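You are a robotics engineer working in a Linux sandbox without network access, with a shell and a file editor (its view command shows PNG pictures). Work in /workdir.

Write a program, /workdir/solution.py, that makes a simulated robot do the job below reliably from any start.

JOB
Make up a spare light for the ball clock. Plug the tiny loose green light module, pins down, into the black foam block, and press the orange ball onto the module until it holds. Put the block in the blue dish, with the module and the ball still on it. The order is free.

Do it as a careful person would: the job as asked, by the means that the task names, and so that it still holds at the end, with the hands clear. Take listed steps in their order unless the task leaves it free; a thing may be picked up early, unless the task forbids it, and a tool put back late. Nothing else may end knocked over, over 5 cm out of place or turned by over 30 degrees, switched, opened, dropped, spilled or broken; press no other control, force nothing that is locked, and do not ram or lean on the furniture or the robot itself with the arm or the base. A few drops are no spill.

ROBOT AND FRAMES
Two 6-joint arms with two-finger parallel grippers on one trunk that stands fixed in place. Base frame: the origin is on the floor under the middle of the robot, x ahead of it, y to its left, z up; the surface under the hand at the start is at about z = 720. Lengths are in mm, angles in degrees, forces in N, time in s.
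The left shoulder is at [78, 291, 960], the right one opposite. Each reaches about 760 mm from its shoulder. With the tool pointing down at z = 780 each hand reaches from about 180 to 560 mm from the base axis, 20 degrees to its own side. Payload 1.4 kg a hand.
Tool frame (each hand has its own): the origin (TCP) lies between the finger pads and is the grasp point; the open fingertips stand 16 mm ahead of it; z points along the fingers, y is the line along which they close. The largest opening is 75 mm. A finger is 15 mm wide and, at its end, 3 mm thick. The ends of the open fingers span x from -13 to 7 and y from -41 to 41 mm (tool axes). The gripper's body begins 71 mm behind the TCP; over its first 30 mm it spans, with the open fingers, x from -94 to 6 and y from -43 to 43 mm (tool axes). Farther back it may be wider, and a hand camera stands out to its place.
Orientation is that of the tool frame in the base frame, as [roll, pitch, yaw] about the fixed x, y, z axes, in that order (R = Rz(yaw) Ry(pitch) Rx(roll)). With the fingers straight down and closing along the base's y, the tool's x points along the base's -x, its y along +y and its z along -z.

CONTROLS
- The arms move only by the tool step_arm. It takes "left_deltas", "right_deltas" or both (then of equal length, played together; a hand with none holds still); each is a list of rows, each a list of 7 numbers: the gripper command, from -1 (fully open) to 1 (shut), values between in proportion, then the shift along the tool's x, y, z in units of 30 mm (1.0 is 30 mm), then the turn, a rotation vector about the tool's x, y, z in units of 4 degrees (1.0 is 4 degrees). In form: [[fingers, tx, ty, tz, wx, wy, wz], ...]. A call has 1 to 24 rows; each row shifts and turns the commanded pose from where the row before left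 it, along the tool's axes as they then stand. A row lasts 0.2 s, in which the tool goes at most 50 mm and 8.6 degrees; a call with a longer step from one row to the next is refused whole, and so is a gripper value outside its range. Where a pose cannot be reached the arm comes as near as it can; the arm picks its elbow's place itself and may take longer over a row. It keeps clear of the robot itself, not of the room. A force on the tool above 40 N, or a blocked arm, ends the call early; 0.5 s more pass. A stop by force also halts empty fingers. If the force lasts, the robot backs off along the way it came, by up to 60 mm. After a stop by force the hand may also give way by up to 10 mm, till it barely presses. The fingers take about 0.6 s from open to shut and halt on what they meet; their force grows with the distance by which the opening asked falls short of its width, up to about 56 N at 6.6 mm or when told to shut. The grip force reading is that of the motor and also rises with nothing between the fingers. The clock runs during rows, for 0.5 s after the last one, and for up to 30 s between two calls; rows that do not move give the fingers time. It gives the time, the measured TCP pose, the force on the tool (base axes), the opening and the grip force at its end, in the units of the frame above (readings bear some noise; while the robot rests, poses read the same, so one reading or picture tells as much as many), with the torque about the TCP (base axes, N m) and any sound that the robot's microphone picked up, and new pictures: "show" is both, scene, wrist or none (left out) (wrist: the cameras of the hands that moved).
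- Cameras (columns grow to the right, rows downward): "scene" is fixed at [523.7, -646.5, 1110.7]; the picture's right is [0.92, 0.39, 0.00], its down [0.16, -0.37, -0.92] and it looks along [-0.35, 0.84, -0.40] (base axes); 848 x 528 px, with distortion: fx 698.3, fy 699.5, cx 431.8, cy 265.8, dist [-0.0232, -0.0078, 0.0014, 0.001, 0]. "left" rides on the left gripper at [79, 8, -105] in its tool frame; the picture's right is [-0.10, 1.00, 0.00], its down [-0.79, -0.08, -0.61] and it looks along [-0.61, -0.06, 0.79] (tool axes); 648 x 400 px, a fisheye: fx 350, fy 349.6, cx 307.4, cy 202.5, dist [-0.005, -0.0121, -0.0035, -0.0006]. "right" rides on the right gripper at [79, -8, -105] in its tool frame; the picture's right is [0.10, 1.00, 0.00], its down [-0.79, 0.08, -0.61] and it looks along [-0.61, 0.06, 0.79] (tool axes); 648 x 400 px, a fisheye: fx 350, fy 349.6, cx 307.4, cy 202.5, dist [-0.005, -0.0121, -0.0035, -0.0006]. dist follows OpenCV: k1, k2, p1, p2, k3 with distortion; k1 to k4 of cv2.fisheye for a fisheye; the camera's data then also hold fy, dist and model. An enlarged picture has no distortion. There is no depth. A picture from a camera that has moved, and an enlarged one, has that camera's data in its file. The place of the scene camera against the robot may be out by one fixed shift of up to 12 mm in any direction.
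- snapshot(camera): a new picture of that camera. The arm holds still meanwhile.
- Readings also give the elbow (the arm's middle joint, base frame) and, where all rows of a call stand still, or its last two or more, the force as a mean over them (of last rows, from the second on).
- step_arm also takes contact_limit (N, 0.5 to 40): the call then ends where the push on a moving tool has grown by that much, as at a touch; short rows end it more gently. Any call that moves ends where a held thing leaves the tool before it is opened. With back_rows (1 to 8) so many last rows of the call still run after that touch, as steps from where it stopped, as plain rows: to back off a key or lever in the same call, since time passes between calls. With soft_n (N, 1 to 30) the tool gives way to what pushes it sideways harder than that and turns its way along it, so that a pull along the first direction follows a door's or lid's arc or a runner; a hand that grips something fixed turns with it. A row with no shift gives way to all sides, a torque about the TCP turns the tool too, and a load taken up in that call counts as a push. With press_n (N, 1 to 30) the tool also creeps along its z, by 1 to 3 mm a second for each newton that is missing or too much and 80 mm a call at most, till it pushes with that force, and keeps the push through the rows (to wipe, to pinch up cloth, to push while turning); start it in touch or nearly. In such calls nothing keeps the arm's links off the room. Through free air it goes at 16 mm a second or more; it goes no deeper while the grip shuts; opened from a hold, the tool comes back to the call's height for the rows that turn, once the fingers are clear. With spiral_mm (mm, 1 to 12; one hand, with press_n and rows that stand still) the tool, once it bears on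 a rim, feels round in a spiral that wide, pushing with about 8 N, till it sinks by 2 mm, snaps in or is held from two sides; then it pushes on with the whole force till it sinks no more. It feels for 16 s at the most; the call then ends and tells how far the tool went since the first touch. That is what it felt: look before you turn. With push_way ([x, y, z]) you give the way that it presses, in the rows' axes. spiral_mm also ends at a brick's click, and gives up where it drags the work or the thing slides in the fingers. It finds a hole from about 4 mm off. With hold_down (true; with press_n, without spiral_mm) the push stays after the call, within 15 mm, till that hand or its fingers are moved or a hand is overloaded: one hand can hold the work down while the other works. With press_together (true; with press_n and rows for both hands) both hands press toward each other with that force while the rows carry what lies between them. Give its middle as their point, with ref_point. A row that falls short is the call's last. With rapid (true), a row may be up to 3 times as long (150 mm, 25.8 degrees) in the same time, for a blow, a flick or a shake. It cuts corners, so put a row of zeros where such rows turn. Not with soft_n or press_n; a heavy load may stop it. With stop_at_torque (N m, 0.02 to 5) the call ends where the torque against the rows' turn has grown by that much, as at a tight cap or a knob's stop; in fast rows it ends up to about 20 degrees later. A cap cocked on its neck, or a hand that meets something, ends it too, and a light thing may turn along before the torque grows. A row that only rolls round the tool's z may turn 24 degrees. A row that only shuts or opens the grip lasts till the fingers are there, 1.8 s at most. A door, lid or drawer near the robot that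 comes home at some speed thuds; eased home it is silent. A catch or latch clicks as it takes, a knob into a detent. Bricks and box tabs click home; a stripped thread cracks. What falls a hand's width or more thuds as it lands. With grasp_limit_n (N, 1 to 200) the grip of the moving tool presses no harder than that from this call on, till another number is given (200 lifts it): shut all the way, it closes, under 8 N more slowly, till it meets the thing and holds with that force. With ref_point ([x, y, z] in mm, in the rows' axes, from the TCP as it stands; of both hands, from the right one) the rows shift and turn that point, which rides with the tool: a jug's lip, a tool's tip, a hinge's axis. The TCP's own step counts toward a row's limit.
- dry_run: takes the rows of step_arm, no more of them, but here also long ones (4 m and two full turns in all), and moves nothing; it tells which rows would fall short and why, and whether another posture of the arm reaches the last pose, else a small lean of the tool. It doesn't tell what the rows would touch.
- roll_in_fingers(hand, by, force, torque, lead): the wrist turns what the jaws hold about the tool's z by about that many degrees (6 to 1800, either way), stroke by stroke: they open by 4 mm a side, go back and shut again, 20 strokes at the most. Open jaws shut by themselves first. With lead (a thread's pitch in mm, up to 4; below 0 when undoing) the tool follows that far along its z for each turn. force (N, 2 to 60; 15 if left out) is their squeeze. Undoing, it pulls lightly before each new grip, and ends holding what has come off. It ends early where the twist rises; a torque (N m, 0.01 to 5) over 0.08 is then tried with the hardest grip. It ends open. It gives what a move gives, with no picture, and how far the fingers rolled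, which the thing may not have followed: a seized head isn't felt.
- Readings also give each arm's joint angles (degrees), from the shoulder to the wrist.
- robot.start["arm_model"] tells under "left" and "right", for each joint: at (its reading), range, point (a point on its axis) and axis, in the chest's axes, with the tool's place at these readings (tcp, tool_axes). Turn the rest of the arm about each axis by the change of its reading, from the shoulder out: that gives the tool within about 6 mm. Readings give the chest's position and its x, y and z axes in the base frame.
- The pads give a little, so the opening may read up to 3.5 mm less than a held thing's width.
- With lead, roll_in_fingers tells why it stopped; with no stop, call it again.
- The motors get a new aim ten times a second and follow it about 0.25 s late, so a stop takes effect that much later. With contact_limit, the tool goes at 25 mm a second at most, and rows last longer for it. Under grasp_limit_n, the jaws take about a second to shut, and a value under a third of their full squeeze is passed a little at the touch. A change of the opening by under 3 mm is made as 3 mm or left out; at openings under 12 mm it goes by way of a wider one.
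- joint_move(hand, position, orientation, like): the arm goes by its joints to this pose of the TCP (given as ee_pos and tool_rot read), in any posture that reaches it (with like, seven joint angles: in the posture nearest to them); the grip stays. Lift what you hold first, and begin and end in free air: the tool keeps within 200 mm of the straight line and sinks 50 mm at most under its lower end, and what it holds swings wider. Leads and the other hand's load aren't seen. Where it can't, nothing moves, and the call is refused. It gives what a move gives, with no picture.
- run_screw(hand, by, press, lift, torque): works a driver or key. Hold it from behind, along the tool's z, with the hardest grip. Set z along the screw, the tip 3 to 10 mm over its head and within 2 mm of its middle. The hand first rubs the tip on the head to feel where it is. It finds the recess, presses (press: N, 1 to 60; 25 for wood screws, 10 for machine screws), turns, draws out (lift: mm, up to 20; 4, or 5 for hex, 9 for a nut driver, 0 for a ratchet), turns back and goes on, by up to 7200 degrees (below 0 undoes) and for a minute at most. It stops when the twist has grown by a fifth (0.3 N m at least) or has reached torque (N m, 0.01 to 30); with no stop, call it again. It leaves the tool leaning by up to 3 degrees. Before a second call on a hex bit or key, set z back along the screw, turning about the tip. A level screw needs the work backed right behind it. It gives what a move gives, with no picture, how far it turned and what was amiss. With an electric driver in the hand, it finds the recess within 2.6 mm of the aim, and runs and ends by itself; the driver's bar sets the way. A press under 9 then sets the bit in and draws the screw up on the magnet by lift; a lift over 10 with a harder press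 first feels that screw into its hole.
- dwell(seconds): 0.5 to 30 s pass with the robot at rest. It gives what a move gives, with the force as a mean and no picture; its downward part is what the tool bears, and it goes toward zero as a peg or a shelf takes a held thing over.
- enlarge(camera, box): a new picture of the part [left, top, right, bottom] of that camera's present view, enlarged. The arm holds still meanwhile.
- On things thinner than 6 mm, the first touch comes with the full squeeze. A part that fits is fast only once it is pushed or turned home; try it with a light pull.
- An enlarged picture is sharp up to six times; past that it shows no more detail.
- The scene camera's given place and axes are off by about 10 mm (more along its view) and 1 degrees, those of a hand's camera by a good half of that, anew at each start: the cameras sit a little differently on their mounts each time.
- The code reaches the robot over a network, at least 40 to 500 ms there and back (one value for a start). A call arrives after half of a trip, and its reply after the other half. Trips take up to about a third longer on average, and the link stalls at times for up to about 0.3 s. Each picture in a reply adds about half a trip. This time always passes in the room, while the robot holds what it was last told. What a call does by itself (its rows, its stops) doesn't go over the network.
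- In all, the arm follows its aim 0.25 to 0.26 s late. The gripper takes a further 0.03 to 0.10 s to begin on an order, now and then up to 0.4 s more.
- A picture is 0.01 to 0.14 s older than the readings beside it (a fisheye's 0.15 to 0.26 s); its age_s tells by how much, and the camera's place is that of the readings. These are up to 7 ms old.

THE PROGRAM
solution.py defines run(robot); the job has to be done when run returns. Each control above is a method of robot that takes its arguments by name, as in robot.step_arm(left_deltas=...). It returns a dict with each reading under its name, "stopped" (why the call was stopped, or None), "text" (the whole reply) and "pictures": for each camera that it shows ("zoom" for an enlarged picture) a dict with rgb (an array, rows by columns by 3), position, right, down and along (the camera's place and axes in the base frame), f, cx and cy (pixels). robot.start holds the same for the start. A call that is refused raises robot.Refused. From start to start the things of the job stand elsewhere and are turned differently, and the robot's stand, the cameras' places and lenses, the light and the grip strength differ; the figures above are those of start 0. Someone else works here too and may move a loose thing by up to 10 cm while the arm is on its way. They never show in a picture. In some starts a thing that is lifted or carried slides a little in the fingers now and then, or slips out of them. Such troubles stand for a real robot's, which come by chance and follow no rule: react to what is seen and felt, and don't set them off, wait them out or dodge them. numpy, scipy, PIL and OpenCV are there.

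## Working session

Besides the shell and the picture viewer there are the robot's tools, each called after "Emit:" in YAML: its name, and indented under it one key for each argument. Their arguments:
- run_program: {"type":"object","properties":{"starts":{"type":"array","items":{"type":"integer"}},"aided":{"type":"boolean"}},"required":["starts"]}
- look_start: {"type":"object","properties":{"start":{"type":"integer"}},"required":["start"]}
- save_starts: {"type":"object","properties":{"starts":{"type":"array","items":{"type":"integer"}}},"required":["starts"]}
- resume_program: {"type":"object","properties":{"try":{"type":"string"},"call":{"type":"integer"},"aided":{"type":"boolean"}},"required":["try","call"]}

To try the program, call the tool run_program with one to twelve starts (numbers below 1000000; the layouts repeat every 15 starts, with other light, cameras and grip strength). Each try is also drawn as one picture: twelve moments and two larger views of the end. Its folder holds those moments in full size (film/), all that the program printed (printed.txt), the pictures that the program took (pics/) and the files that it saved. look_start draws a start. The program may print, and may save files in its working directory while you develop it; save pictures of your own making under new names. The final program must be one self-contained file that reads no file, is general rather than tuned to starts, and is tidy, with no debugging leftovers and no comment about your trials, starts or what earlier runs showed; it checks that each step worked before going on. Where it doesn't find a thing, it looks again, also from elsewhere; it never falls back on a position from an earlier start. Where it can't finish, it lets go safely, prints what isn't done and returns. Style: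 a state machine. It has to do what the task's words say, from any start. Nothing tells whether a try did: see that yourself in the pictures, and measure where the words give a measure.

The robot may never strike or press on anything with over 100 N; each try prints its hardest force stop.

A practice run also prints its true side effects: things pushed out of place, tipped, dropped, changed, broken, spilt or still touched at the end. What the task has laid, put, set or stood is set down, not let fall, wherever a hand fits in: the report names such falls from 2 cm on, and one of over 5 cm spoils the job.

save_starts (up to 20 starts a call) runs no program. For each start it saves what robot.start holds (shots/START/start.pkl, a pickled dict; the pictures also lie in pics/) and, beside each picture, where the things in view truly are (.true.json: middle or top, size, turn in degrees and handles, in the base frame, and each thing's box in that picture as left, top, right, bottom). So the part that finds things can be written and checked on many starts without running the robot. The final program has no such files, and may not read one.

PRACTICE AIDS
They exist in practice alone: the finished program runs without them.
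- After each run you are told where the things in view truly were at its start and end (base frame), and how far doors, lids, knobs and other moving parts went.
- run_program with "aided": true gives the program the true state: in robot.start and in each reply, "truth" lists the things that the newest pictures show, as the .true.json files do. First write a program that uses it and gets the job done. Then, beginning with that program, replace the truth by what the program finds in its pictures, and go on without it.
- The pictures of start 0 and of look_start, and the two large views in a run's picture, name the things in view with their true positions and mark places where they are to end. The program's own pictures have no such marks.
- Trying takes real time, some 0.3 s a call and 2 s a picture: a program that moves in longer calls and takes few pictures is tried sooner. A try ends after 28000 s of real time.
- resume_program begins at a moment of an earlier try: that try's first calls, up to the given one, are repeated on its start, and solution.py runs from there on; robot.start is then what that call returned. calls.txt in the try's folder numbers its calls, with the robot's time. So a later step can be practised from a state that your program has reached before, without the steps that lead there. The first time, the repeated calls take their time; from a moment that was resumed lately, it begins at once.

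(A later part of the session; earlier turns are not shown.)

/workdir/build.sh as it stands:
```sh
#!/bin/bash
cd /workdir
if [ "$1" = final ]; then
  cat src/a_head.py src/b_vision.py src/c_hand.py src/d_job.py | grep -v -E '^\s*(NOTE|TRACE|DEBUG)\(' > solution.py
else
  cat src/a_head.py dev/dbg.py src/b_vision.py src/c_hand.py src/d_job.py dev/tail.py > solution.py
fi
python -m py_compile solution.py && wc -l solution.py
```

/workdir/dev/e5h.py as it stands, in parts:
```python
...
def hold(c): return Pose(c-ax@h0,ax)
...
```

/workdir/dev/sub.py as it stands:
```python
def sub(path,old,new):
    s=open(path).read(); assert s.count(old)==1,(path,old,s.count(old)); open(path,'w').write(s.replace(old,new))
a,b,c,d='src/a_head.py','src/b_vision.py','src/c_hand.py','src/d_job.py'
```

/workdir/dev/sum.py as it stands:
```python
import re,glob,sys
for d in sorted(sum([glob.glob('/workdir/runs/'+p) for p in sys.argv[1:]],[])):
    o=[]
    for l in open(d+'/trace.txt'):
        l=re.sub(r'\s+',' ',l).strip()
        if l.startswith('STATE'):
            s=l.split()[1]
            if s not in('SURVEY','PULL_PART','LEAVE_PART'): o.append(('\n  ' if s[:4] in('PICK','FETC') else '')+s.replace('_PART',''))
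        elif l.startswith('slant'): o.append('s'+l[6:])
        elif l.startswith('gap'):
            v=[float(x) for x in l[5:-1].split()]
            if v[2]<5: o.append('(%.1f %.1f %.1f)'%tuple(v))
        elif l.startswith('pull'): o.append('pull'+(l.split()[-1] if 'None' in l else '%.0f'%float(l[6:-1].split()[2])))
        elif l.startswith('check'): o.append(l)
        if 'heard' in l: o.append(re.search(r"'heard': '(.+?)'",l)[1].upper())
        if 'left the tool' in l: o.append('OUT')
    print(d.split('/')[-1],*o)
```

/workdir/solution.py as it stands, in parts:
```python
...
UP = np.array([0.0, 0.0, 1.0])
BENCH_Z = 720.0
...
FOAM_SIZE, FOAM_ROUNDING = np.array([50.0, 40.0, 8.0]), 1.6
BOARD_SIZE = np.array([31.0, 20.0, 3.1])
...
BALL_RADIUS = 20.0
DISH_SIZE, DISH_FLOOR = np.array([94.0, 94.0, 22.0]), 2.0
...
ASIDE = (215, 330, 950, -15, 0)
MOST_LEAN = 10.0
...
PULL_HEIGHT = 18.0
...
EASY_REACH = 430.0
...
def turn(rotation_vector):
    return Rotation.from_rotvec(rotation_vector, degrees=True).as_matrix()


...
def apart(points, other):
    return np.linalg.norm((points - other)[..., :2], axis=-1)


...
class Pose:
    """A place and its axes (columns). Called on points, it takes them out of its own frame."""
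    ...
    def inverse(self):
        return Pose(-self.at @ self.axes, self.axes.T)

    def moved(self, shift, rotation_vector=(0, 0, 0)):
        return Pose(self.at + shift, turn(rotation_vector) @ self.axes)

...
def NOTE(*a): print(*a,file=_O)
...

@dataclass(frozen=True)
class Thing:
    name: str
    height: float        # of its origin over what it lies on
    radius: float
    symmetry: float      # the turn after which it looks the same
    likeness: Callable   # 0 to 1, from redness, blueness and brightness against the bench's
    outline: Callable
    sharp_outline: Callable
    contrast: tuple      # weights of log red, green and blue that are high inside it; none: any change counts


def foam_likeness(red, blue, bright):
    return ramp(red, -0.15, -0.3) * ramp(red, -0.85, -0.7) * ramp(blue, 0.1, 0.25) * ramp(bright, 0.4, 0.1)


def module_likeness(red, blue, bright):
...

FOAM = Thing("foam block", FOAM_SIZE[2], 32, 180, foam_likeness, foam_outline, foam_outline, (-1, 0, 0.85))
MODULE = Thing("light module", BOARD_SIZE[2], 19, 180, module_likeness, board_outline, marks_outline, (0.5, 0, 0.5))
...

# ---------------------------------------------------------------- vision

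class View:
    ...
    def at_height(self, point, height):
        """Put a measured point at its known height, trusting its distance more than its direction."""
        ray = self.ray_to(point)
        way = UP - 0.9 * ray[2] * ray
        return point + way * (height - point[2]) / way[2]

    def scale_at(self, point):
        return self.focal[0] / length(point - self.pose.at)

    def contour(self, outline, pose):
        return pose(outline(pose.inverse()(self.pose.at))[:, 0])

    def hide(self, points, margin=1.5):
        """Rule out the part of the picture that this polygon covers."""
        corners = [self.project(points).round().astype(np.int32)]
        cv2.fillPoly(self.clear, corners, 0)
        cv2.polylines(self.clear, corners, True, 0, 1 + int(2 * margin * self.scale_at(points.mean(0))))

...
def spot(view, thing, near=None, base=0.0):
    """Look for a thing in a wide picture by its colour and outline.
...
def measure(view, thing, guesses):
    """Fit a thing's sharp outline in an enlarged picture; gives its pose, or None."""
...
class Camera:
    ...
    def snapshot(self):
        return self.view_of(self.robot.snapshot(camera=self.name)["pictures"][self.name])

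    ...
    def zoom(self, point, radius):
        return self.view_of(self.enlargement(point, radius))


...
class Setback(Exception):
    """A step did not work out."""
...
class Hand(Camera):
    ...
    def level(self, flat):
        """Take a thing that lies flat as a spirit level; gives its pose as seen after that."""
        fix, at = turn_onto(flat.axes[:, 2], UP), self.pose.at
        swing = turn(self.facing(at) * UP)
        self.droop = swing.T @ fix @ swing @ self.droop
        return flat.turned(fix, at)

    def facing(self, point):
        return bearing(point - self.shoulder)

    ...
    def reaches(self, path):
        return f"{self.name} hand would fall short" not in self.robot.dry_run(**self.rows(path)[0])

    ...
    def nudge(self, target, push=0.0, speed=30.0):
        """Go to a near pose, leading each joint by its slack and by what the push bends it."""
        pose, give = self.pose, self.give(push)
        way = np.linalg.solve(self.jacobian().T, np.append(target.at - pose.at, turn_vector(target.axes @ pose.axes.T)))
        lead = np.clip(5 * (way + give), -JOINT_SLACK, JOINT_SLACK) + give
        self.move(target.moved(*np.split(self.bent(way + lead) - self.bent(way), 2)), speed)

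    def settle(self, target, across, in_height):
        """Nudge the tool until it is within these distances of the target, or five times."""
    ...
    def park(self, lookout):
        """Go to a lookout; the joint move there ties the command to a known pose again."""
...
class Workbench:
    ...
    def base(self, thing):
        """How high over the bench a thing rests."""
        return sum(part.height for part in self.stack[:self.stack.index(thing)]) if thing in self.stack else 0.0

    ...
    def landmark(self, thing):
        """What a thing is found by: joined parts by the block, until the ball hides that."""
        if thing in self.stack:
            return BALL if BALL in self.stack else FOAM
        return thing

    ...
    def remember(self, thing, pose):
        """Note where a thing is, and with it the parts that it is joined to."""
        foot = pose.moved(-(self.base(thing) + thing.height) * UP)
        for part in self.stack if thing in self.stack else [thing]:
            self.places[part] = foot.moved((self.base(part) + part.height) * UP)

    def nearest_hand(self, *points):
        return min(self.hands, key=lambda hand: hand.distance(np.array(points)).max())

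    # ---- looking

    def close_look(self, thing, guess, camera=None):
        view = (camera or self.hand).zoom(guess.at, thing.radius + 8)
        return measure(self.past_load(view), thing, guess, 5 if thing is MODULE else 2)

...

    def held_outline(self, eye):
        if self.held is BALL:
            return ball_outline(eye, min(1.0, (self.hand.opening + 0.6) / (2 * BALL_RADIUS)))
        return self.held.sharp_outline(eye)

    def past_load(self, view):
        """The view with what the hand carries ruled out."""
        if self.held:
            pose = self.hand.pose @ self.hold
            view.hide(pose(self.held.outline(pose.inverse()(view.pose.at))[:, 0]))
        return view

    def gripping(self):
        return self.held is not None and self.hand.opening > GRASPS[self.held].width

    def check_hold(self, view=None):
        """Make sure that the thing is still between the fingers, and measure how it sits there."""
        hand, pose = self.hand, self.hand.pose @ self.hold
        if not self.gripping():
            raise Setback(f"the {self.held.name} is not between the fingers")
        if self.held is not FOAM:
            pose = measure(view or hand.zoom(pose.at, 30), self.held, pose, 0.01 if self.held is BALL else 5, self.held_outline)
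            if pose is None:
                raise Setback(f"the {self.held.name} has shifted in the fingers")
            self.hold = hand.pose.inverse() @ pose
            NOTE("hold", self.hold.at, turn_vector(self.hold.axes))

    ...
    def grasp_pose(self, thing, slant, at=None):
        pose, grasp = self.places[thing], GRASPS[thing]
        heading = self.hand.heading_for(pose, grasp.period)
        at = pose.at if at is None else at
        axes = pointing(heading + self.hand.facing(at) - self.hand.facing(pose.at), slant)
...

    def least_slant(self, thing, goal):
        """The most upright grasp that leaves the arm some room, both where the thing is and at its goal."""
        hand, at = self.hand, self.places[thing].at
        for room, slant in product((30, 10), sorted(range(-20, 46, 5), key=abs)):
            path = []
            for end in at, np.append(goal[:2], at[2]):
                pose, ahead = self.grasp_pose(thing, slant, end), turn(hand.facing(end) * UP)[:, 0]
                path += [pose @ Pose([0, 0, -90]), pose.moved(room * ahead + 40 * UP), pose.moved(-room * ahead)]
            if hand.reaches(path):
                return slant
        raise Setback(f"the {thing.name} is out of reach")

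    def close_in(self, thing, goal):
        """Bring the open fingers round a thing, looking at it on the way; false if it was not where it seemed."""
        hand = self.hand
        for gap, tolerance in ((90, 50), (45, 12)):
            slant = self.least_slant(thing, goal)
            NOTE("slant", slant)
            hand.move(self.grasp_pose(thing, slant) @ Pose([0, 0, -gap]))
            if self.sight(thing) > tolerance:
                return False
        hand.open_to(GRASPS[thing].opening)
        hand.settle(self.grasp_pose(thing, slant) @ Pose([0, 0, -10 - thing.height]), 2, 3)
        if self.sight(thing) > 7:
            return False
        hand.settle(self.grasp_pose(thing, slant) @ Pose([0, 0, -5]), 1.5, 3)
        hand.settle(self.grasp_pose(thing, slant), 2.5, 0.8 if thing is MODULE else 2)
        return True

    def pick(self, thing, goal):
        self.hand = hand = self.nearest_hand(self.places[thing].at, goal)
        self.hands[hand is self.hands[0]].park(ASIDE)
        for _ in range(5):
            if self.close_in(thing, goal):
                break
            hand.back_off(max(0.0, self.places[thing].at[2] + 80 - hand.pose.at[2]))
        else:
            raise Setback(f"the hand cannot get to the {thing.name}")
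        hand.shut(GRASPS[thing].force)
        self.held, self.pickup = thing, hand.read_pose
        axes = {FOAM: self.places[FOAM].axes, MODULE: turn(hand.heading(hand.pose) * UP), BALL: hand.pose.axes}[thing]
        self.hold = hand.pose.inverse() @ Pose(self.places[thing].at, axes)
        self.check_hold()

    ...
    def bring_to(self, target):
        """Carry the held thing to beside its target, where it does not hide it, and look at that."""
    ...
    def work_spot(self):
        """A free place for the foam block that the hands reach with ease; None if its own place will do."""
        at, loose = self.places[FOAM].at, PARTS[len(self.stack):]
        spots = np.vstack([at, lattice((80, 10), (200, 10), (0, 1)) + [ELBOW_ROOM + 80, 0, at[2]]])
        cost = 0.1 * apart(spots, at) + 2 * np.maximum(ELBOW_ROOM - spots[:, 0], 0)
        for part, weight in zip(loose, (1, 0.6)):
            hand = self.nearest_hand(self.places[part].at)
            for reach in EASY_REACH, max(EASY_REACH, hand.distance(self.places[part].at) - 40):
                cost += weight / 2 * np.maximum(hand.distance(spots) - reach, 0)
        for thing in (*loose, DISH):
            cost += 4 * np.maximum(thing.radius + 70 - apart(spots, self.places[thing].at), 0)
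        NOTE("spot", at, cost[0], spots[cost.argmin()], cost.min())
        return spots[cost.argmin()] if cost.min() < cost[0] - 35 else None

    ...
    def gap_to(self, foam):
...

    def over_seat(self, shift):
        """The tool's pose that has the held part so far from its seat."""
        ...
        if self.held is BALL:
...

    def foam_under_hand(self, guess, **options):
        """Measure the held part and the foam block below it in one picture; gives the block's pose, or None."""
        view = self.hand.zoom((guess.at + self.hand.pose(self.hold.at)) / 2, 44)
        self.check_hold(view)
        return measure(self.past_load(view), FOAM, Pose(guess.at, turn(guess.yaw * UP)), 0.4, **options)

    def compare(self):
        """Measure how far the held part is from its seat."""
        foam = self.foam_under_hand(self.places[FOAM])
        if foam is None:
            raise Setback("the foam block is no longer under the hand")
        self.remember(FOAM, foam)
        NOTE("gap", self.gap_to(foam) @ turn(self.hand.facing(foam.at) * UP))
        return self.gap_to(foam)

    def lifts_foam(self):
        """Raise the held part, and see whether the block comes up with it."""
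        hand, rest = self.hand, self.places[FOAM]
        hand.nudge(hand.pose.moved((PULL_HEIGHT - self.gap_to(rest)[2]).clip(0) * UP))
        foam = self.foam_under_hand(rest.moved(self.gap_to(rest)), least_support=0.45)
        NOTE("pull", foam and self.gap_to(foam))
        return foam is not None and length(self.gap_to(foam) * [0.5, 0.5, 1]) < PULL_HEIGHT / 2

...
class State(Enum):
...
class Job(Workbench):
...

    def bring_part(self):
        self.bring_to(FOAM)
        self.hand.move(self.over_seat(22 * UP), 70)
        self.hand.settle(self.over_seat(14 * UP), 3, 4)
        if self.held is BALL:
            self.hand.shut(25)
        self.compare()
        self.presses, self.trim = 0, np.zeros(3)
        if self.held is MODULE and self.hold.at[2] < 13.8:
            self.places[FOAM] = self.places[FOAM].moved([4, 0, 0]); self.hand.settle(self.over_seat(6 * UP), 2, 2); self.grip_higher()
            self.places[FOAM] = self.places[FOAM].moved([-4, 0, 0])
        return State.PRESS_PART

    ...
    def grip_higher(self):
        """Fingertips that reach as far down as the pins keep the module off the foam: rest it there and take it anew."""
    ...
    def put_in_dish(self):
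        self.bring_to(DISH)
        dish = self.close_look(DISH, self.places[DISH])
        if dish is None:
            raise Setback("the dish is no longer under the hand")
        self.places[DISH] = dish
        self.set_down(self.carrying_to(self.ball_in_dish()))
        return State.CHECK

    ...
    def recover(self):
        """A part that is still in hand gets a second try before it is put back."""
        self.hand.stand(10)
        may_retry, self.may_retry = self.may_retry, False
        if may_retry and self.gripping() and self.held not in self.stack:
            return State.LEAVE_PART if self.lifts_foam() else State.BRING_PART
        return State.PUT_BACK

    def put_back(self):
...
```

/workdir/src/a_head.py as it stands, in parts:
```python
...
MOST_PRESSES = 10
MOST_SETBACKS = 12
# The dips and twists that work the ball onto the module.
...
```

Emit:
run_program:
  starts: [100,104,11,16,22]
  aided: true

```text
start 100: the program crashed; ended at 10 s after 11 calls; force stops 0; side effects: none; picture: runs/046_start100/film.png
truly, at the start (base frame, mm): black foam block middle [523.0, 127.0, 724.0], turned -55.0 degrees; light module from the foam block middle [389.0, 146.0, 724.0], turned -15.0 degrees; blue dish middle [362.0, 25.0, 731.0], turned 68.0 degrees; ping pong ball middle [580.0, 10.0, 740.0], turned -90.0 degrees; tester contact slider middle [597.0, 328.0, 745.0], slid to -0.0 (shut 0.0, open 12.0); cell tester middle [615.0, 360.0, 733.0], turned -90.0 degrees; alkaline cell middle [568.0, 490.0, 729.0], turned -90.0 degrees
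truly, at the end (base frame, mm): black foam block middle [523.0, 127.0, 724.0], turned -55.0 degrees; light module from the foam block middle [389.0, 146.0, 724.0], turned -15.0 degrees; blue dish middle [362.0, 25.0, 731.0], turned 68.0 degrees; tester contact slider middle [597.0, 328.0, 745.0], slid to -0.0 (shut 0.0, open 12.0); ping pong ball middle [580.0, 10.0, 740.0], turned -90.0 degrees; green carrier board middle [645.0, -305.0, 757.0], turned -86.0 degrees; cell tester middle [615.0, 360.0, 733.0], turned -90.0 degrees
truly, parts that move: tester contact slider slides from 0 (shut) to 12 (open) mm: -0 at the start, -0 to -0 on the way, -0 at the end
Traceback (most recent call last):
  File "solution.py", line 1143, in run
    try: _run(robot)
         ~~~~^^^^^^^
  File "solution.py", line 1137, in run
    Job(robot).run()
    ~~~~~~~~~~~~~~^^
  File "solution.py", line 1126, in run
    state = getattr(self, state.name.lower())()
  File "solution.py", line 992, in survey
    missing = self.locate(missing)
  File "solution.py", line 722, in locate
    for score, pose in spot(view, thing, near, self.base(thing))]
                       ~~~~^^^^^^^^^^^^^^^^^^^^^^^^^^^^^^^^^^^^^
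  File "solution.py", line 412, in spot
    step, slack, hits = thing.radius / 16, np.array([9, 9, 9, thing.tilt_slack / 2, thing.tilt_slack / 2, 9]), []
                                                              ^^^^^^^^^^^^^^^^
AttributeError: 'Thing' object has no attribute 'tilt_slack'

start 104: the program crashed; ended at 6 s after 11 calls; force stops 0; side effects: none; picture: runs/046_start104/film.png
truly, at the start (base frame, mm): black foam block middle [494.0, 175.0, 724.0], turned 75.0 degrees; light module from the foam block middle [367.0, 92.0, 724.0], turned -17.0 degrees; blue dish middle [332.0, -145.0, 731.0], turned -64.0 degrees; tester contact slider middle [597.0, 329.0, 745.0], slid to -0.0 (shut 0.0, open 12.0); ping pong ball middle [580.0, 10.0, 740.0], turned -90.0 degrees; cell tester middle [615.0, 360.0, 733.0], turned -90.0 degrees; alkaline cell middle [568.0, 490.0, 729.0], turned -90.0 degrees; alkaline cell middle [588.0, 490.0, 729.0], turned -90.0 degrees; small cell tray middle [600.0, 490.0, 726.0], turned -90.0 degrees; rechargeable cell middle [608.0, 490.0, 729.0], turned -90.0 degrees; rechargeable cell middle [628.0, 490.0, 729.0], turned -90.0 degrees; green carrier board middle [645.0, -305.0, 757.0], turned -86.0 degrees
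truly, at the end (base frame, mm): black foam block middle [494.0, 175.0, 724.0], turned 75.0 degrees; light module from the foam block middle [367.0, 92.0, 724.0], turned -17.0 degrees; blue dish middle [332.0, -145.0, 731.0], turned -64.0 degrees; tester contact slider middle [597.0, 329.0, 745.0], slid to -0.0 (shut 0.0, open 12.0); ping pong ball middle [580.0, 10.0, 740.0], turned -90.0 degrees; green carrier board middle [645.0, -305.0, 757.0], turned -86.0 degrees; cell tester middle [615.0, 360.0, 733.0], turned -90.0 degrees
truly, parts that move: tester contact slider slides from 0 (shut) to 12 (open) mm: -0 at the start, -0 to -0 on the way, -0 at the end
Traceback (most recent call last):
  File "solution.py", line 1143, in run
    try: _run(robot)
         ~~~~^^^^^^^
  File "solution.py", line 1137, in run
    Job(robot).run()
    ~~~~~~~~~~~~~~^^
  File "solution.py", line 1126, in run
    state = getattr(self, state.name.lower())()
  File "solution.py", line 992, in survey
    missing = self.locate(missing)
  File "solution.py", line 722, in locate
    for score, pose in spot(view, thing, near, self.base(thing))]
                       ~~~~^^^^^^^^^^^^^^^^^^^^^^^^^^^^^^^^^^^^^
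  File "solution.py", line 412, in spot
    step, slack, hits = thing.radius / 16, np.array([9, 9, 9, thing.tilt_slack / 2, thing.tilt_slack / 2, 9]), []
                                                              ^^^^^^^^^^^^^^^^
AttributeError: 'Thing' object has no attribute 'tilt_slack'

start 11: the program crashed; ended at 11 s after 11 calls; force stops 0; side effects: none; picture: runs/046_start11/film.png
truly, at the start (base frame, mm): black foam block middle [436.0, 113.0, 724.0], turned 2.0 degrees; light module from the foam block middle [337.0, 232.0, 724.0], turned -139.0 degrees; blue dish middle [374.0, -150.0, 731.0], turned 38.0 degrees; ping pong ball middle [480.0, 10.0, 740.0], turned -90.0 degrees; tester contact slider middle [497.0, 329.0, 745.0], slid to -0.0 (shut 0.0, open 12.0); cell tester middle [515.0, 360.0, 733.0], turned -90.0 degrees; green carrier board middle [545.0, -305.0, 757.0], turned -86.0 degrees; alkaline cell middle [468.0, 490.0, 729.0], turned -90.0 degrees; sleeve offcut middle [622.0, -190.0, 757.0], turned -98.0 degrees; alkaline cell middle [488.0, 490.0, 729.0], turned -90.0 degrees
truly, at the end (base frame, mm): black foam block middle [436.0, 113.0, 724.0], turned 2.0 degrees; light module from the foam block middle [337.0, 232.0, 724.0], turned -139.0 degrees; blue dish middle [374.0, -150.0, 731.0], turned 38.0 degrees; tester contact slider middle [497.0, 329.0, 745.0], slid to -0.0 (shut 0.0, open 12.0); ping pong ball middle [480.0, 10.0, 740.0], turned -90.0 degrees; green carrier board middle [545.0, -305.0, 757.0], turned -86.0 degrees; cell tester middle [515.0, 360.0, 733.0], turned -90.0 degrees; bare copper lead middle [605.0, -280.0, 754.0], turned -70.0 degrees; sleeve offcut middle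 [622.0, -190.0, 757.0], turned -98.0 degrees; offcut tin middle [635.0, -195.0, 761.0], turned -84.0 degrees; sleeve offcut middle [635.0, -195.0, 757.0], turned -84.0 degrees; sleeve offcut middle [648.0, -200.0, 757.0], turned -70.0 degrees; alkaline cell middle [468.0, 490.0, 729.0], turned -90.0 degrees; alkaline cell middle [488.0, 490.0, 729.0], turned -90.0 degrees; soldering iron middle [641.0, -415.0, 787.0], turned 0.0 degrees; small cell tray middle [500.0, 490.0, 726.0], turned -90.0 degrees
truly, parts that move: tester contact slider slides from 0 (shut) to 12 (open) mm: -0 at the start, -0 to -0 on the way, -0 at the end
Traceback (most recent call last):
  File "solution.py", line 1143, in run
    try: _run(robot)
         ~~~~^^^^^^^
  File "solution.py", line 1137, in run
    Job(robot).run()
    ~~~~~~~~~~~~~~^^
  File "solution.py", line 1126, in run
    state = getattr(self, state.name.lower())()
  File "solution.py", line 992, in survey
    missing = self.locate(missing)
  File "solution.py", line 722, in locate
    for score, pose in spot(view, thing, near, self.base(thing))]
                       ~~~~^^^^^^^^^^^^^^^^^^^^^^^^^^^^^^^^^^^^^
  File "solution.py", line 412, in spot
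    step, slack, hits = thing.radius / 16, np.array([9, 9, 9, thing.tilt_slack / 2, thing.tilt_slack / 2, 9]), []
                                                              ^^^^^^^^^^^^^^^^
AttributeError: 'Thing' object has no attribute 'tilt_slack'

start 16: the program crashed; ended at 6 s after 11 calls; force stops 0; side effects: none; picture: runs/046_start16/film.png
truly, at the start (base frame, mm): black foam block middle [475.0, 58.0, 724.0], turned -63.0 degrees; light module from the foam block middle [339.0, 164.0, 724.0], turned 78.0 degrees; blue dish middle [329.0, -182.0, 731.0], turned -127.0 degrees; ping pong ball middle [530.0, -40.0, 740.0], turned -90.0 degrees; tester contact slider middle [547.0, 278.0, 745.0], slid to -0.0 (shut 0.0, open 12.0); green carrier board middle [595.0, -355.0, 757.0], turned -86.0 degrees; cell tester middle [565.0, 310.0, 733.0], turned -90.0 degrees; offcut tin middle [685.0, -245.0, 761.0], turned -84.0 degrees; alkaline cell middle [518.0, 440.0, 729.0], turned -90.0 degrees; alkaline cell middle [538.0, 440.0, 729.0], turned -90.0 degrees; small cell tray middle [550.0, 440.0, 726.0], turned -90.0 degrees; rechargeable cell middle [558.0, 440.0, 729.0], turned -90.0 degrees; rechargeable cell middle [578.0, 440.0, 729.0], turned -90.0 degrees; brass wool pot middle [715.0, -385.0, 763.0], turned -90.0 degrees; soldering iron middle [690.0, -465.0, 787.0], turned 0.0 degrees
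truly, at the end (base frame, mm): black foam block middle [475.0, 58.0, 724.0], turned -63.0 degrees; light module from the foam block middle [339.0, 164.0, 724.0], turned 78.0 degrees; blue dish middle [329.0, -182.0, 731.0], turned -127.0 degrees; tester contact slider middle [547.0, 278.0, 745.0], slid to -0.0 (shut 0.0, open 12.0); ping pong ball middle [530.0, -40.0, 740.0], turned -90.0 degrees; cell tester middle [565.0, 310.0, 733.0], turned -90.0 degrees; green carrier board middle [595.0, -355.0, 757.0], turned -86.0 degrees; alkaline cell middle [518.0, 440.0, 729.0], turned -90.0 degrees; alkaline cell middle [538.0, 440.0, 729.0], turned -90.0 degrees; small cell tray middle [550.0, 440.0, 726.0], turned -90.0 degrees; rechargeable cell middle [558.0, 440.0, 729.0], turned -90.0 degrees
truly, parts that move: tester contact slider slides from 0 (shut) to 12 (open) mm: -0 at the start, -0 to -0 on the way, -0 at the end
Traceback (most recent call last):
  File "solution.py", line 1143, in run
    try: _run(robot)
         ~~~~^^^^^^^
  File "solution.py", line 1137, in run
    Job(robot).run()
    ~~~~~~~~~~~~~~^^
  File "solution.py", line 1126, in run
    state = getattr(self, state.name.lower())()
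  File "solution.py", line 992, in survey
    missing = self.locate(missing)
  File "solution.py", line 722, in locate
    for score, pose in spot(view, thing, near, self.base(thing))]
                       ~~~~^^^^^^^^^^^^^^^^^^^^^^^^^^^^^^^^^^^^^
  File "solution.py", line 412, in spot
    step, slack, hits = thing.radius / 16, np.array([9, 9, 9, thing.tilt_slack / 2, thing.tilt_slack / 2, 9]), []
                                                              ^^^^^^^^^^^^^^^^
AttributeError: 'Thing' object has no attribute 'tilt_slack'

start 22: the program crashed; ended at 6 s after 11 calls; force stops 0; side effects: none; picture: runs/046_start22/film.png
truly, at the start (base frame, mm): black foam block middle [410.0, -49.0, 724.0], turned 162.0 degrees; light module from the foam block middle [316.0, 189.0, 724.0], turned -94.0 degrees; blue dish middle [284.0, -76.0, 731.0], turned -145.0 degrees; ping pong ball middle [480.0, -40.0, 740.0], turned -90.0 degrees; sleeve offcut middle [622.0, -240.0, 757.0], turned -98.0 degrees; green carrier board middle [545.0, -355.0, 757.0], turned -86.0 degrees; offcut tin middle [635.0, -245.0, 761.0], turned -84.0 degrees; sleeve offcut middle [635.0, -245.0, 757.0], turned -84.0 degrees; bare copper lead middle [605.0, -330.0, 754.0], turned -70.0 degrees; tester contact slider middle [497.0, 278.0, 745.0], slid to -0.0 (shut 0.0, open 12.0); white jumper wire middle [705.0, -13.0, 756.0]; blue jumper wire middle [702.0, -9.0, 753.0]; yellow jumper wire middle [701.0, -6.0, 749.0]; cell tester middle [515.0, 310.0, 733.0], turned -90.0 degrees; teal jumper wire middle [714.0, -3.0, 755.0]; red timekeeper module middle [732.0, -72.0, 734.0], turned -104.0 degrees
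truly, at the end (base frame, mm): black foam block middle [410.0, -49.0, 724.0], turned 162.0 degrees; light module from the foam block middle [316.0, 189.0, 724.0], turned -94.0 degrees; blue dish middle [284.0, -76.0, 731.0], turned -145.0 degrees; tester contact slider middle [497.0, 278.0, 745.0], slid to -0.0 (shut 0.0, open 12.0); ping pong ball middle [480.0, -40.0, 740.0], turned -90.0 degrees; cell tester middle [515.0, 310.0, 733.0], turned -90.0 degrees; green carrier board middle [545.0, -355.0, 757.0], turned -86.0 degrees; alkaline cell middle [468.0, 440.0, 729.0], turned -90.0 degrees; sleeve offcut middle [622.0, -240.0, 757.0], turned -98.0 degrees; alkaline cell middle [488.0, 440.0, 729.0], turned -90.0 degrees; bare copper lead middle [605.0, -330.0, 754.0], turned -70.0 degrees; offcut tin middle [635.0, -245.0, 761.0], turned -84.0 degrees; sleeve offcut middle [635.0, -245.0, 757.0], turned -84.0 degrees; small cell tray middle [500.0, 440.0, 726.0], turned -90.0 degrees; rechargeable cell middle [508.0, 440.0, 729.0], turned -90.0 degrees; rechargeable cell middle [528.0, 440.0, 729.0], turned -90.0 degrees
truly, parts that move: tester contact slider slides from 0 (shut) to 12 (open) mm: -0 at the start, -0 to -0 on the way, -0 at the end
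Traceback (most recent call last):
  File "solution.py", line 1143, in run
    try: _run(robot)
         ~~~~^^^^^^^
  File "solution.py", line 1137, in run
    Job(robot).run()
    ~~~~~~~~~~~~~~^^
  File "solution.py", line 1126, in run
    state = getattr(self, state.name.lower())()
  File "solution.py", line 992, in survey
    missing = self.locate(missing)
  File "solution.py", line 722, in locate
    for score, pose in spot(view, thing, near, self.base(thing))]
                       ~~~~^^^^^^^^^^^^^^^^^^^^^^^^^^^^^^^^^^^^^
  File "solution.py", line 412, in spot
    step, slack, hits = thing.radius / 16, np.array([9, 9, 9, thing.tilt_slack / 2, thing.tilt_slack / 2, 9]), []
                                                              ^^^^^^^^^^^^^^^^
AttributeError: 'Thing' object has no attribute 'tilt_slack'
```

```bash
cd /workdir && python - <<'E'
exec(open('dev/sub.py').read())
s=open(b).read()
i=s.index('@dataclass(frozen=True)\nclass Thing'); j=s.index('def foam_likeness')
s=s[:i]+'''@dataclass(frozen=True)
class Thing:
    name: str
    height: float                # of its origin over what it lies on
    radius: float
    symmetry: float              # the turn after which it looks the same
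    likeness: Callable           # 0 to 1, from redness, blueness and brightness against the bench's
    outline: Callable
    sharp_outline: Callable
    contrast: tuple              # weights of log red, green and blue that are high inside it; none: any change counts
    grain: float                 # the size of the sharp outline's finest detail
    tilt_slack: float = 2.0
    least_support: float = 0.6   # the share of the sharp outline that has to lie on edges


'''+s[j:]
i=s.index('FOAM = Thing('); j=s.index('# ---------------------------------------------------------------- vision')
s=s[:i]+'''FOAM = Thing("foam block", FOAM_SIZE[2], 32, 180, foam_likeness, foam_outline, foam_outline, (-1, 0, 0.85), 1.0,
             least_support=0.75)
MODULE = Thing("light module", BOARD_SIZE[2], 19, 180, module_likeness, board_outline, marks_outline, (0.5, 0, 0.5), 0.4,
               tilt_slack=5.0)
BALL = Thing("ball", BALL_RADIUS, 22, 10, ball_likeness, ball_outline, ball_outline, (), 0.4, tilt_slack=0.01)
DISH = Thing("dish", DISH_SIZE[2], 62, 90, dish_likeness, dish_outline, dish_outline, (-1, 0, 0.7), 1.0)


'''+s[j:]
open(b,'w').write(s)

s=open(d).read()
i=s.index('    def close_look('); j=s.index('    def held_outline(')
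s=s[:i]+'''    def shows_module(self, thing):
        return thing is MODULE or (thing is FOAM and self.stack[-1] is MODULE)

    def close_look(self, thing, guesses, camera):
        """Measure a thing in an enlarged picture; a module on the block has the last word on the block's pose."""
        view = self.past_load(camera.zoom(guesses[0].at, thing.radius + 8))
        pose, seat = measure(view, thing, guesses), Pose(MODULE.height * UP)
        if pose and thing is FOAM and self.shows_module(thing):
            module = measure(view, MODULE, [pose @ seat])
            return module and module @ seat.inverse()
        return pose

    def locate(self, things, near=None):
        """Find things roughly with any camera, making sure of each by a close look; gives those not found."""
        views = {camera: self.past_load(camera.snapshot()) for camera in self.cameras}
        missing = []
        for thing in things:
            hits = [(score + 0.1 * np.log(view.scale_at(poses[0].at)), poses, camera) for camera, view in views.items()
                    for score, poses in spot(view, thing, near, self.base(thing))]
            NOTE("locate", thing.name, [(camera.name[0], poses[0].at[:2], round(float(score), 2)) for score, poses, camera in hits])
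            for _, guesses, camera in sorted(hits, key=lambda hit: -hit[0])[:4]:
                pose = self.close_look(thing, guesses, camera)
                if pose:
                    at = views[camera].at_height(pose.at, BENCH_Z + self.base(thing) + thing.height)
                    self.remember(thing, Pose(at, turn(pose.yaw * UP)))
                    NOTE("found", thing.name, camera.name, at)
                    break
            else:
                missing.append(thing)
        return missing

    def sight(self, thing):
        """Look at a thing with the working hand's camera; gives how far it is from where it was thought to be."""
        hand, thing = self.hand, self.landmark(thing)
        guess = self.places[thing]
        hits = spot(self.past_load(hand.snapshot()), thing, guess.at, guess.at[2] - thing.height - BENCH_Z)
        pose = (hits and self.close_look(thing, hits[0][1], hand)) or self.close_look(thing, [guess], hand)
        if pose is None:
            if self.locate([thing], guess.at):
                raise Setback(f"the {thing.name} is no longer in sight")
            return np.inf
        self.remember(thing, hand.level(pose) if self.shows_module(thing) and pose.tilt < MOST_LEAN else pose)
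        return apart(pose.at, guess.at)

'''+s[j:]
i=s.index('    def least_slant('); j=s.index('    def close_in(')
s=s[:i]+'''    def least_slant(self, thing, goal):
        """The most upright grasp that leaves the arm some room, both where the thing is and at its goal."""
        hand, at = self.hand, self.places[thing].at
        for room, slant in product((30, 10), sorted(range(-20, 51, 5), key=abs)):
            path = [self.grasp_pose(thing, slant) @ Pose([0, 0, -90])]
            for end, margin in (at, room), (np.append(goal[:2], at[2]), room * (1.6 if thing is BALL else 1)):
                pose, ahead = self.grasp_pose(thing, slant, end), turn(hand.facing(end) * UP)[:, 0]
                path += [pose.moved(margin * ahead + 40 * UP), pose.moved(-margin * ahead)]
            if hand.reaches(path):
                return slant
        raise Setback(f"the {thing.name} is out of reach")

    def choose_hand(self, thing, goal):
        ends = np.array([self.places[thing].at, goal])
        self.hand, other = sorted(self.hands, key=lambda hand: np.sum(hand.distance(ends) ** 4))
        try:
            self.least_slant(thing, goal)
        except Setback:
            self.hand, other = other, self.hand
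        other.park(ASIDE)

'''+s[j:]
open(d,'w').write(s)
sub(d,'''        self.hand = hand = self.nearest_hand(self.places[thing].at, goal)
        self.hands[hand is self.hands[0]].park(ASIDE)
''','''        self.choose_hand(thing, goal)
        hand = self.hand
''')
sub(d,'''    def nearest_hand(self, *points):
        return min(self.hands, key=lambda hand: hand.distance(np.array(points)).max())

''','')
sub(d,'''            hand = self.nearest_hand(self.places[part].at)
            for reach in EASY_REACH, max(EASY_REACH, hand.distance(self.places[part].at) - 40):
                cost += weight / 2 * np.maximum(hand.distance(spots) - reach, 0)
''','''            hand = min(self.hands, key=lambda hand: hand.distance(self.places[part].at))
            fetch, distance = hand.distance(self.places[part].at), hand.distance(spots)
            for reach in EASY_REACH, max(EASY_REACH, fetch - 40):
                cost += weight / 2 * np.abs(distance - np.clip(distance, min(fetch - 190, reach), reach))
''')
sub(d,"view.hide(pose(self.held.outline(pose.inverse()(view.pose.at))[:, 0]))","view.hide(view.contour(self.held.outline, self.hand.pose @ self.hold))")
sub(d,'''        if self.held:
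            pose = self.hand.pose @ self.hold
''','''        if self.held:
''')
sub(d,"measure(view or hand.zoom(pose.at, 30), self.held, pose, 0.01 if self.held is BALL else 5, self.held_outline)","measure(view or hand.zoom(pose.at, 30), replace(self.held, sharp_outline=self.held_outline), [pose])")
sub(d,"def foam_under_hand(self, guess, **options):","def foam_under_hand(self, guess, least_support):")
sub(d,"        return measure(self.past_load(view), FOAM, Pose(guess.at, turn(guess.yaw * UP)), 0.4, **options)","""        foam = replace(FOAM, tilt_slack=0.4, least_support=least_support)
        return measure(self.past_load(view), foam, [Pose(guess.at, turn(guess.yaw * UP))])""")
sub(d,"self.foam_under_hand(self.places[FOAM])","self.foam_under_hand(self.places[FOAM], 0.65)")
sub(d,"least_support=0.45)","0.45)")
sub(d,"self.close_look(DISH, self.places[DISH])","self.close_look(DISH, [self.places[DISH]], self.hand)")
E
./build.sh; sed -i 's/^MOST_SETBACKS = 12/MOST_SETBACKS = 4/' solution.py
python - <<'E'
exec(open('/workdir/dev/sub.py').read())
sub('/workdir/solution.py','''        self.presses, self.trim = 0, np.zeros(3)
        return State.PRESS_PART''','''        self.presses, self.trim = 0, np.zeros(3)
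        if self.held is MODULE and self.hold.at[2] < 13.8:
            self.places[FOAM] = self.places[FOAM].moved([4, 0, 0]); self.hand.settle(self.over_seat(6 * UP), 2, 2); NOTE("STATE GRIP"); self.grip_higher()
            self.places[FOAM] = self.places[FOAM].moved([-4, 0, 0])
        return State.PRESS_PART''')
E
python -m pyflakes solution.py 2>&1 | head; python -c "
import runpy; g=runpy.run_path('solution.py'); print(g['FOAM'].tilt_slack)"
```

```text
1158 solution.py
python3.13: No module named pyflakes
2.0
```

Emit:
run_program:
  starts: [100]
  aided: true

```text
start 100: the program ran to its end; ended at 803 s after 793 calls; force stops 0; side effects: none; picture: runs/047_start100/film.png
truly, at the start (base frame, mm): black foam block middle [523.0, 127.0, 724.0], turned -55.0 degrees; light module from the foam block middle [389.0, 146.0, 724.0], turned -15.0 degrees; blue dish middle [362.0, 25.0, 731.0], turned 68.0 degrees; ping pong ball middle [580.0, 10.0, 740.0], turned -90.0 degrees; tester contact slider middle [597.0, 328.0, 745.0], slid to -0.0 (shut 0.0, open 12.0); cell tester middle [615.0, 360.0, 733.0], turned -90.0 degrees; alkaline cell middle [568.0, 490.0, 729.0], turned -90.0 degrees
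truly, at the end (base frame, mm): black foam block middle [361.0, 26.0, 726.0], turned 18.0 degrees; light module from the foam block middle [361.0, 26.0, 734.0], turned 17.0 degrees; blue dish middle [362.0, 25.0, 731.0], turned 68.0 degrees; ping pong ball middle [361.0, 26.0, 753.0], turned -105.0 degrees; tester contact slider middle [597.0, 328.0, 745.0], slid to -0.0 (shut 0.0, open 12.0); cell tester middle [615.0, 360.0, 733.0], turned -90.0 degrees
truly, parts that move: tester contact slider slides from 0 (shut) to 12 (open) mm: -0 at the start, -0 to -0 on the way, -0 at the end
PRESS_PART: stopped in row 3 (left hand): the held thing left the tool; the commanded pose is now the measured one
BRING_PART: the foam block is not where it seemed to be
BRING_PART: the foam block is no longer in sight
BRING_PART: the foam block is no longer in sight
The spare light stands in the dish.
```

```bash
cd /workdir && python dev/sum.py '047_*' | cut -c1-330; awk '/STATE GRIP/{c++} c>=1' runs/047_start100/trace.txt | grep -v -E "^locate|^slant|dish|ball" | cut -c1-130 | head -48
```

```text
047_start100 
  FETCH_FOAM s10 s15 
  PICK s0 s0 BRING GRIP PRESS OUT RECOVER PUT_BACK 
  FETCH_FOAM s0 s0 
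  PICK s0 s0 BRING SNAP RECOVER pull12 BRING RECOVER PUT_BACK 
  FETCH_FOAM s0 s0 
  PICK s0 s0 BRING RECOVER pullNone BRING (0.1 0.2 -0.2) PRESS (0.1 0.2 -0.3) (0.1 0.2 -0.2) pull-0 
  FETCH_FOAM s0 s5 
  PICK s25 s30 BRING PRESS (-2.1 0.3 1.6) SNAP (-0.2 -0.2 -0.2) pull-0 
  PICK_LIGHT s0 s0 PUT_IN_DISH CHECK check [-1.9 1.3 -0.7]
STATE GRIP
 l t141.2 n4 at[304.3 178.6 744.5] lead[-3.8  1.7 -3.4] Fz4.3 w19.5 g9.9   
      TRUE black foam b [303.0, 188.0, 724.0] -60.0 0 [720.0, 728.0]
      TRUE light module [306.0, 186.0, 732.0] -60.0 0 [728.0, 736.0]
 l t143.3 n3 at[304.1 178.8 744.5] lead[-3.6  1.5 -3.4] Fz3.2 w27.5 g0.0   
      TRUE black foam b [301.0, 187.0, 724.0] -59.0 0 [720.0, 728.0]
      TRUE light module [305.0, 186.0, 732.0] -59.0 0 [728.0, 736.0]
 l t145.1 n3 at[304.3 179.3 745.5] lead[ 3.  -2.4  3.6] Fz-2.1 w27.5 g0.1   
 l t148.0 n5 at[304.3 178.8 745.5] lead[ 3.  -1.9  3.6] Fz0.1 w19.2 g15.1 {'grasp_limit_n': 15}  
      TRUE light module [306.0, 187.0, 732.0] -59.0 0 [728.0, 736.0]
   fit20 light module sup 1.00 at [304.9 177.8 731.6] yaw -61.3 tilt 0.3
hold [-1.2 -0.  13.9] [  0.4 180.    0.4]
STATE PRESS_PART
 l t151.9 n3 at[299.9 179.5 752.8] lead[0. 0. 0.] Fz0.7 w0.0 g19.7  stopped in row 3 (left hand): the held thing left the tool; th
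      TRUE light module [303.0, 184.0, 732.0] -60.0 0 [728.0, 736.0]
STATE RECOVER
 l t155.2 n10 at[299.9 179.5 752.9] lead[ 0.   0.  -0.1] Fz-0.8 w0.0 g19.8   
STATE PUT_BACK
 l t157.2 n3 at[300.  179.6 752.8] lead[-0.1 -0.1  0. ] Fz-0.2 w38.1 g0.0   
 l t160.1 n8 at[298.1 179.7 822.6] lead[ 3.4 -2.1  3.6] Fz-1.7 w38.1 g0.0   
STATE SURVEY
 l t163.1 n9 at[289.4 179.4 975.8] lead[0.6 0.6 4.2] Fz-2.9 w38.1 g0.2   
 l t164.2 n0 at[289.4 179.4 976.1] lead[0.6 0.6 3.9] Fz0.0 w38.1 g0.1   
 r t166.6 n6 at[ 287.5 -179.2  977.8] lead[ 2.5 -0.8  2.2] Fz-1.3 w38.1 g0.0   
 r t167.7 n0 at[ 288.8 -180.   978.8] lead[1.2 0.  1.2] Fz-1.3 w38.1 g0.1   
   fit21 foam block sup 0.88 at [276.2 199.6 713.3] yaw 119.3 tilt 1.7
found foam block right [278.1 209.3 728. ]
   fit22 light module sup 0.99 at [303.9 180.7 734.8] yaw 118.7 tilt 0.9
found light module left [288.5 186.7 723.1]
spot [278.1 209.3 728. ] 357.4098808311774 [370. 150. 728.] 45.84981630070294
STATE FETCH_FOAM
spot [278.1 209.3 728. ] 357.4098808311774 [370. 150. 728.] 45.84981630070294
 r t178.0 n6 at[ 216.  -328.6  951.5] lead[-1.  -1.4 -1.5] Fz0.9 w38.1 g0.0   
 r t179.1 n0 at[ 215.9 -329.5  951.5] lead[-0.9 -0.5 -1.5] Fz0.6 w38.1 g0.0   
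 l t182.5 n9 at[277.7 209.1 828.9] lead[ 0.4  0.2 -1.9] Fz0.3 w38.1 g0.1   
   fit25 foam block sup 1.00 at [299.4 178.8 728.9] yaw 118.8 tilt 0.7
 l t186.6 n4 at[297.  180.8 782.2] lead[ 2.4 -2.   0.7] Fz0.5 w38.1 g0.0   
   fit26 foam block sup 1.00 at [299.4 178.2 728.5] yaw 118.9 tilt 0.5
 l t190.5 n3 at[297.2 180.8 782.3] lead[ 2.2 -2.   0.6] Fz0.5 w67.8 g0.0   
 l t193.1 n7 at[298.3 178.3 754.7] lead[-2.3  1.2 -2.5] Fz1.9 w67.8 g0.2   
   fit27 foam block sup 1.00 at [299.2 177.9 728.8] yaw 118.8 tilt 0.7
 l t196.9 n4 at[298.1 178.2 742.3] lead[-2.5  1.1 -2.8] Fz1.8 w67.8 g0.0   
 l t198.6 n2 at[297.9 177.9 737.7] lead[-2.3  1.5 -3.2] Fz0.8 w67.8 g0.1   
 l t202.8 n5 at[296.3 178.9 736.4] lead[-0.7  0.5 -1.9] Fz1.3 w39.7 g6.9 {'grasp_limit_n': 7}  
      TRUE black foam b [299.0, 185.0, 724.0] -59.0 0 [720.0, 728.0]
      TRUE light module [302.0, 184.0, 732.0] -60.0 0 [728.0, 736.0]
 l t205.2 n6 at[296.2 179.3 758.6] lead[ 3.2 -2.3  3.2] Fz-2.5 w39.7 g6.8   
      TRUE black foam b [299.0, 185.0, 745.0] -59.0 0 [741.0, 750.0]
```

```bash
cd /workdir && awk '/STATE BRING/{c++} c==2||c==4' runs/047_start100/trace.txt | grep -v -E "^locate|^slant|dish|ball|^hold|TRUE light|module sup" | cut -c1-120 | head -64
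```

```text
STATE BRING_PART
 l t264.5 n7 at[369.8 146.4 766.1] lead[ 2.5 -2.5  5.4] Fz-3.0 w19.5 g9.6   {'heard': 'snap'}
      TRUE black foam b [370.0, 155.0, 744.0] -58.0 0 [740.0, 748.0]
 l t266.7 n5 at[403.8 177.2 769.1] lead[ 0.5  0.  -2. ] Fz1.6 w19.5 g9.6   
      TRUE black foam b [404.0, 182.0, 748.0] -51.0 0 [744.0, 753.0]
   fit37 foam block sup 0.92 at [406.7 168.8 724.6] yaw 37.2 tilt 0.2
 l t272.2 n6 at[465.7 191.6 770.9] lead[-0.1  1.3 -3.9] Fz0.4 w19.5 g9.5   
      TRUE black foam b [465.0, 195.0, 750.0] -46.0 1 [746.0, 754.0]
   fit39 foam block sup 0.88 at [469.3 183.6 726.7] yaw 41.9 tilt 0.7
 l t277.9 n7 at[539.5 196.7 768.7] lead[-0.5  0.6 -1.7] Fz0.2 w19.5 g9.9   
      TRUE black foam b [538.0, 200.0, 747.0] -44.0 0 [743.0, 752.0]
   fit41 foam block sup 0.88 at [543.3 188.9 724.6] yaw 44.8 tilt 0.5
 l t283.2 n6 at[505.4 139.3 758.5] lead[ 2.7 -3.4  8.5] Fz-1.7 w19.5 g9.7   
      TRUE black foam b [504.0, 147.0, 736.0] -51.0 1 [731.0, 741.0]
   fit43 foam block sup 0.92 at [507.  131.6 714.3] yaw 37.4 tilt 0.8
 l t288.4 n3 at[505.8 140.  766.2] lead[ 2.5 -1.9  6.9] Fz-0.8 w19.5 g10.1   
      TRUE black foam b [505.0, 147.0, 744.0] -51.0 1 [739.0, 749.0]
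 l t291.0 n7 at[476.1  69.7 765.3] lead[ 0.6 -2.2  1.7] Fz-1.1 w19.5 g10.0   
      TRUE black foam b [477.0, 80.0, 742.0] -60.0 1 [738.0, 747.0]
   fit45 foam block sup 0.92 at [477.   61.4 721.1] yaw 28.1 tilt 0.1
STATE RECOVER
 l t296.9 n10 at[476.2  69.5 765.6] lead[ 0.5 -2.   1.4] Fz-0.5 w19.5 g9.9   
      TRUE black foam b [477.0, 79.0, 743.0] -60.0 1 [738.0, 747.0]
 l t298.5 n2 at[476.1  70.5 765.9] lead[ 0.1 -1.  -0.3] Fz-0.1 w19.5 g10.0   
      TRUE black foam b [477.0, 80.0, 743.0] -60.0 1 [739.0, 748.0]
   fit47 foam block sup 0.62 at [472.7  67.8 737.1] yaw 28.2 tilt 0.0
pull [ 3.3  2.5 12.5]
STATE BRING_PART
 l t442.7 n10 at[448.1 130.4 780.4] lead[ 3.4 -1.4  7.9] Fz-2.4 w19.5 g9.5   
      TRUE black foam b [448.0, 138.0, 757.0] -55.0 0 [753.0, 761.0]
 l t445.1 n6 at[404.7  95.9 778.4] lead[ 0.4 -3.1  4.4] Fz-1.6 w19.5 g9.5   
      TRUE black foam b [406.0, 106.0, 755.0] -62.0 1 [751.0, 760.0]
   fit69 foam block sup 0.92 at [404.8  88.  733. ] yaw 26.2 tilt 0.5
 l t450.3 n6 at[467.9  98.  786.3] lead[-0.3  1.9 -3.4] Fz1.1 w19.5 g9.8   
      TRUE black foam b [468.0, 105.0, 764.0] -58.0 0 [759.0, 768.0]
   fit71 foam block sup 0.92 at [469.5  89.8 741. ] yaw 30.6 tilt 0.4
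 l t456.2 n7 at[433.4  29.7 787.3] lead[-1.4 -0.4 -4.4] Fz0.4 w19.5 g9.7   
      TRUE black foam b [435.0, 41.0, 764.0] -67.0 0 [760.0, 768.0]
   fit73 foam block sup 0.79 at [433.2  29.8 770.3] yaw 111.2 tilt 0.7
 l t461.5 n6 at[378.8  -4.1 776.9] lead[ 1.4 -1.4  6. ] Fz-0.6 w19.5 g9.5   
      TRUE black foam b [382.0, 9.0, 752.0] -75.0 1 [747.0, 757.0]
   fit75 foam block sup 0.28 at [382.2   4.9 769.4] yaw 103.2 tilt 0.8
   fit76 foam block sup 0.03 at [420.1  31.  776.9] yaw 105.4 tilt 0.7
   fit77 foam block sup 0.55 at [389.7 -39.6 718.6] yaw 103.3 tilt 1.9
   fit78 foam block sup 0.34 at [336.2  17.9 729.4] yaw -110.0 tilt 3.6
   fit79 foam block sup 0.44 at [317.  -26.1 738.8] yaw 108.1 tilt 0.3
   fit80 foam block sup 0.61 at [352.4 121.5 717.2] yaw 158.1 tilt 2.9
STATE RECOVER
 l t474.0 n10 at[378.5  -4.2 777.3] lead[ 1.7 -1.3  5.6] Fz-1.4 w19.5 g9.2   
      TRUE black foam b [381.0, 9.0, 752.0] -75.0 1 [748.0, 757.0]
 l t476.4 n6 at[378.6  -3.5 802.9] lead[ 1.7 -2.6  8.4] Fz-2.0 w19.5 g9.5   
      TRUE black foam b [382.0, 9.0, 778.0] -75.0 1 [773.0, 783.0]
   fit82 foam block sup 0.39 at [380.7 -11.  776.2] yaw 103.2 tilt 0.1
pull None
```

```bash
cd /workdir && python - <<'E'
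exec(open('dev/sub.py').read())
sub(d,'''        hand.nudge(hand.pose.moved((PULL_HEIGHT - self.gap_to(rest)[2]).clip(0) * UP))
        foam = self.foam_under_hand(rest.moved(self.gap_to(rest)), 0.45)
''','''        risen = min(self.gap_to(rest)[2], hand.pose.at[2] - self.pickup.at[2], PULL_HEIGHT)
        hand.nudge(hand.pose.moved((PULL_HEIGHT - risen) * UP))
        axes = (hand.pose @ self.hold if self.held is MODULE else rest).axes
        foam = self.foam_under_hand(Pose(rest.at + self.gap_to(rest), axes), 0.45)
''')
sub(d,'''    def bring_part(self):
        self.bring_to(FOAM)
''','''    def bring_part(self):
        if apart(self.hand.pose.at, self.places[FOAM].at) < 55 and self.lifts_foam():
            return State.LEAVE_PART
        self.bring_to(FOAM)
''')
sub(d,'''        if may_retry and self.gripping() and self.held not in self.stack:
            return State.LEAVE_PART if self.lifts_foam() else State.BRING_PART
        return State.PUT_BACK
''','''        return State.BRING_PART if may_retry and self.gripping() and self.held not in self.stack else State.PUT_BACK
''')
E
./build.sh && sed -i 's/^MOST_SETBACKS = 12/MOST_SETBACKS = 4/' solution.py
```

```text
1160 solution.py
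```

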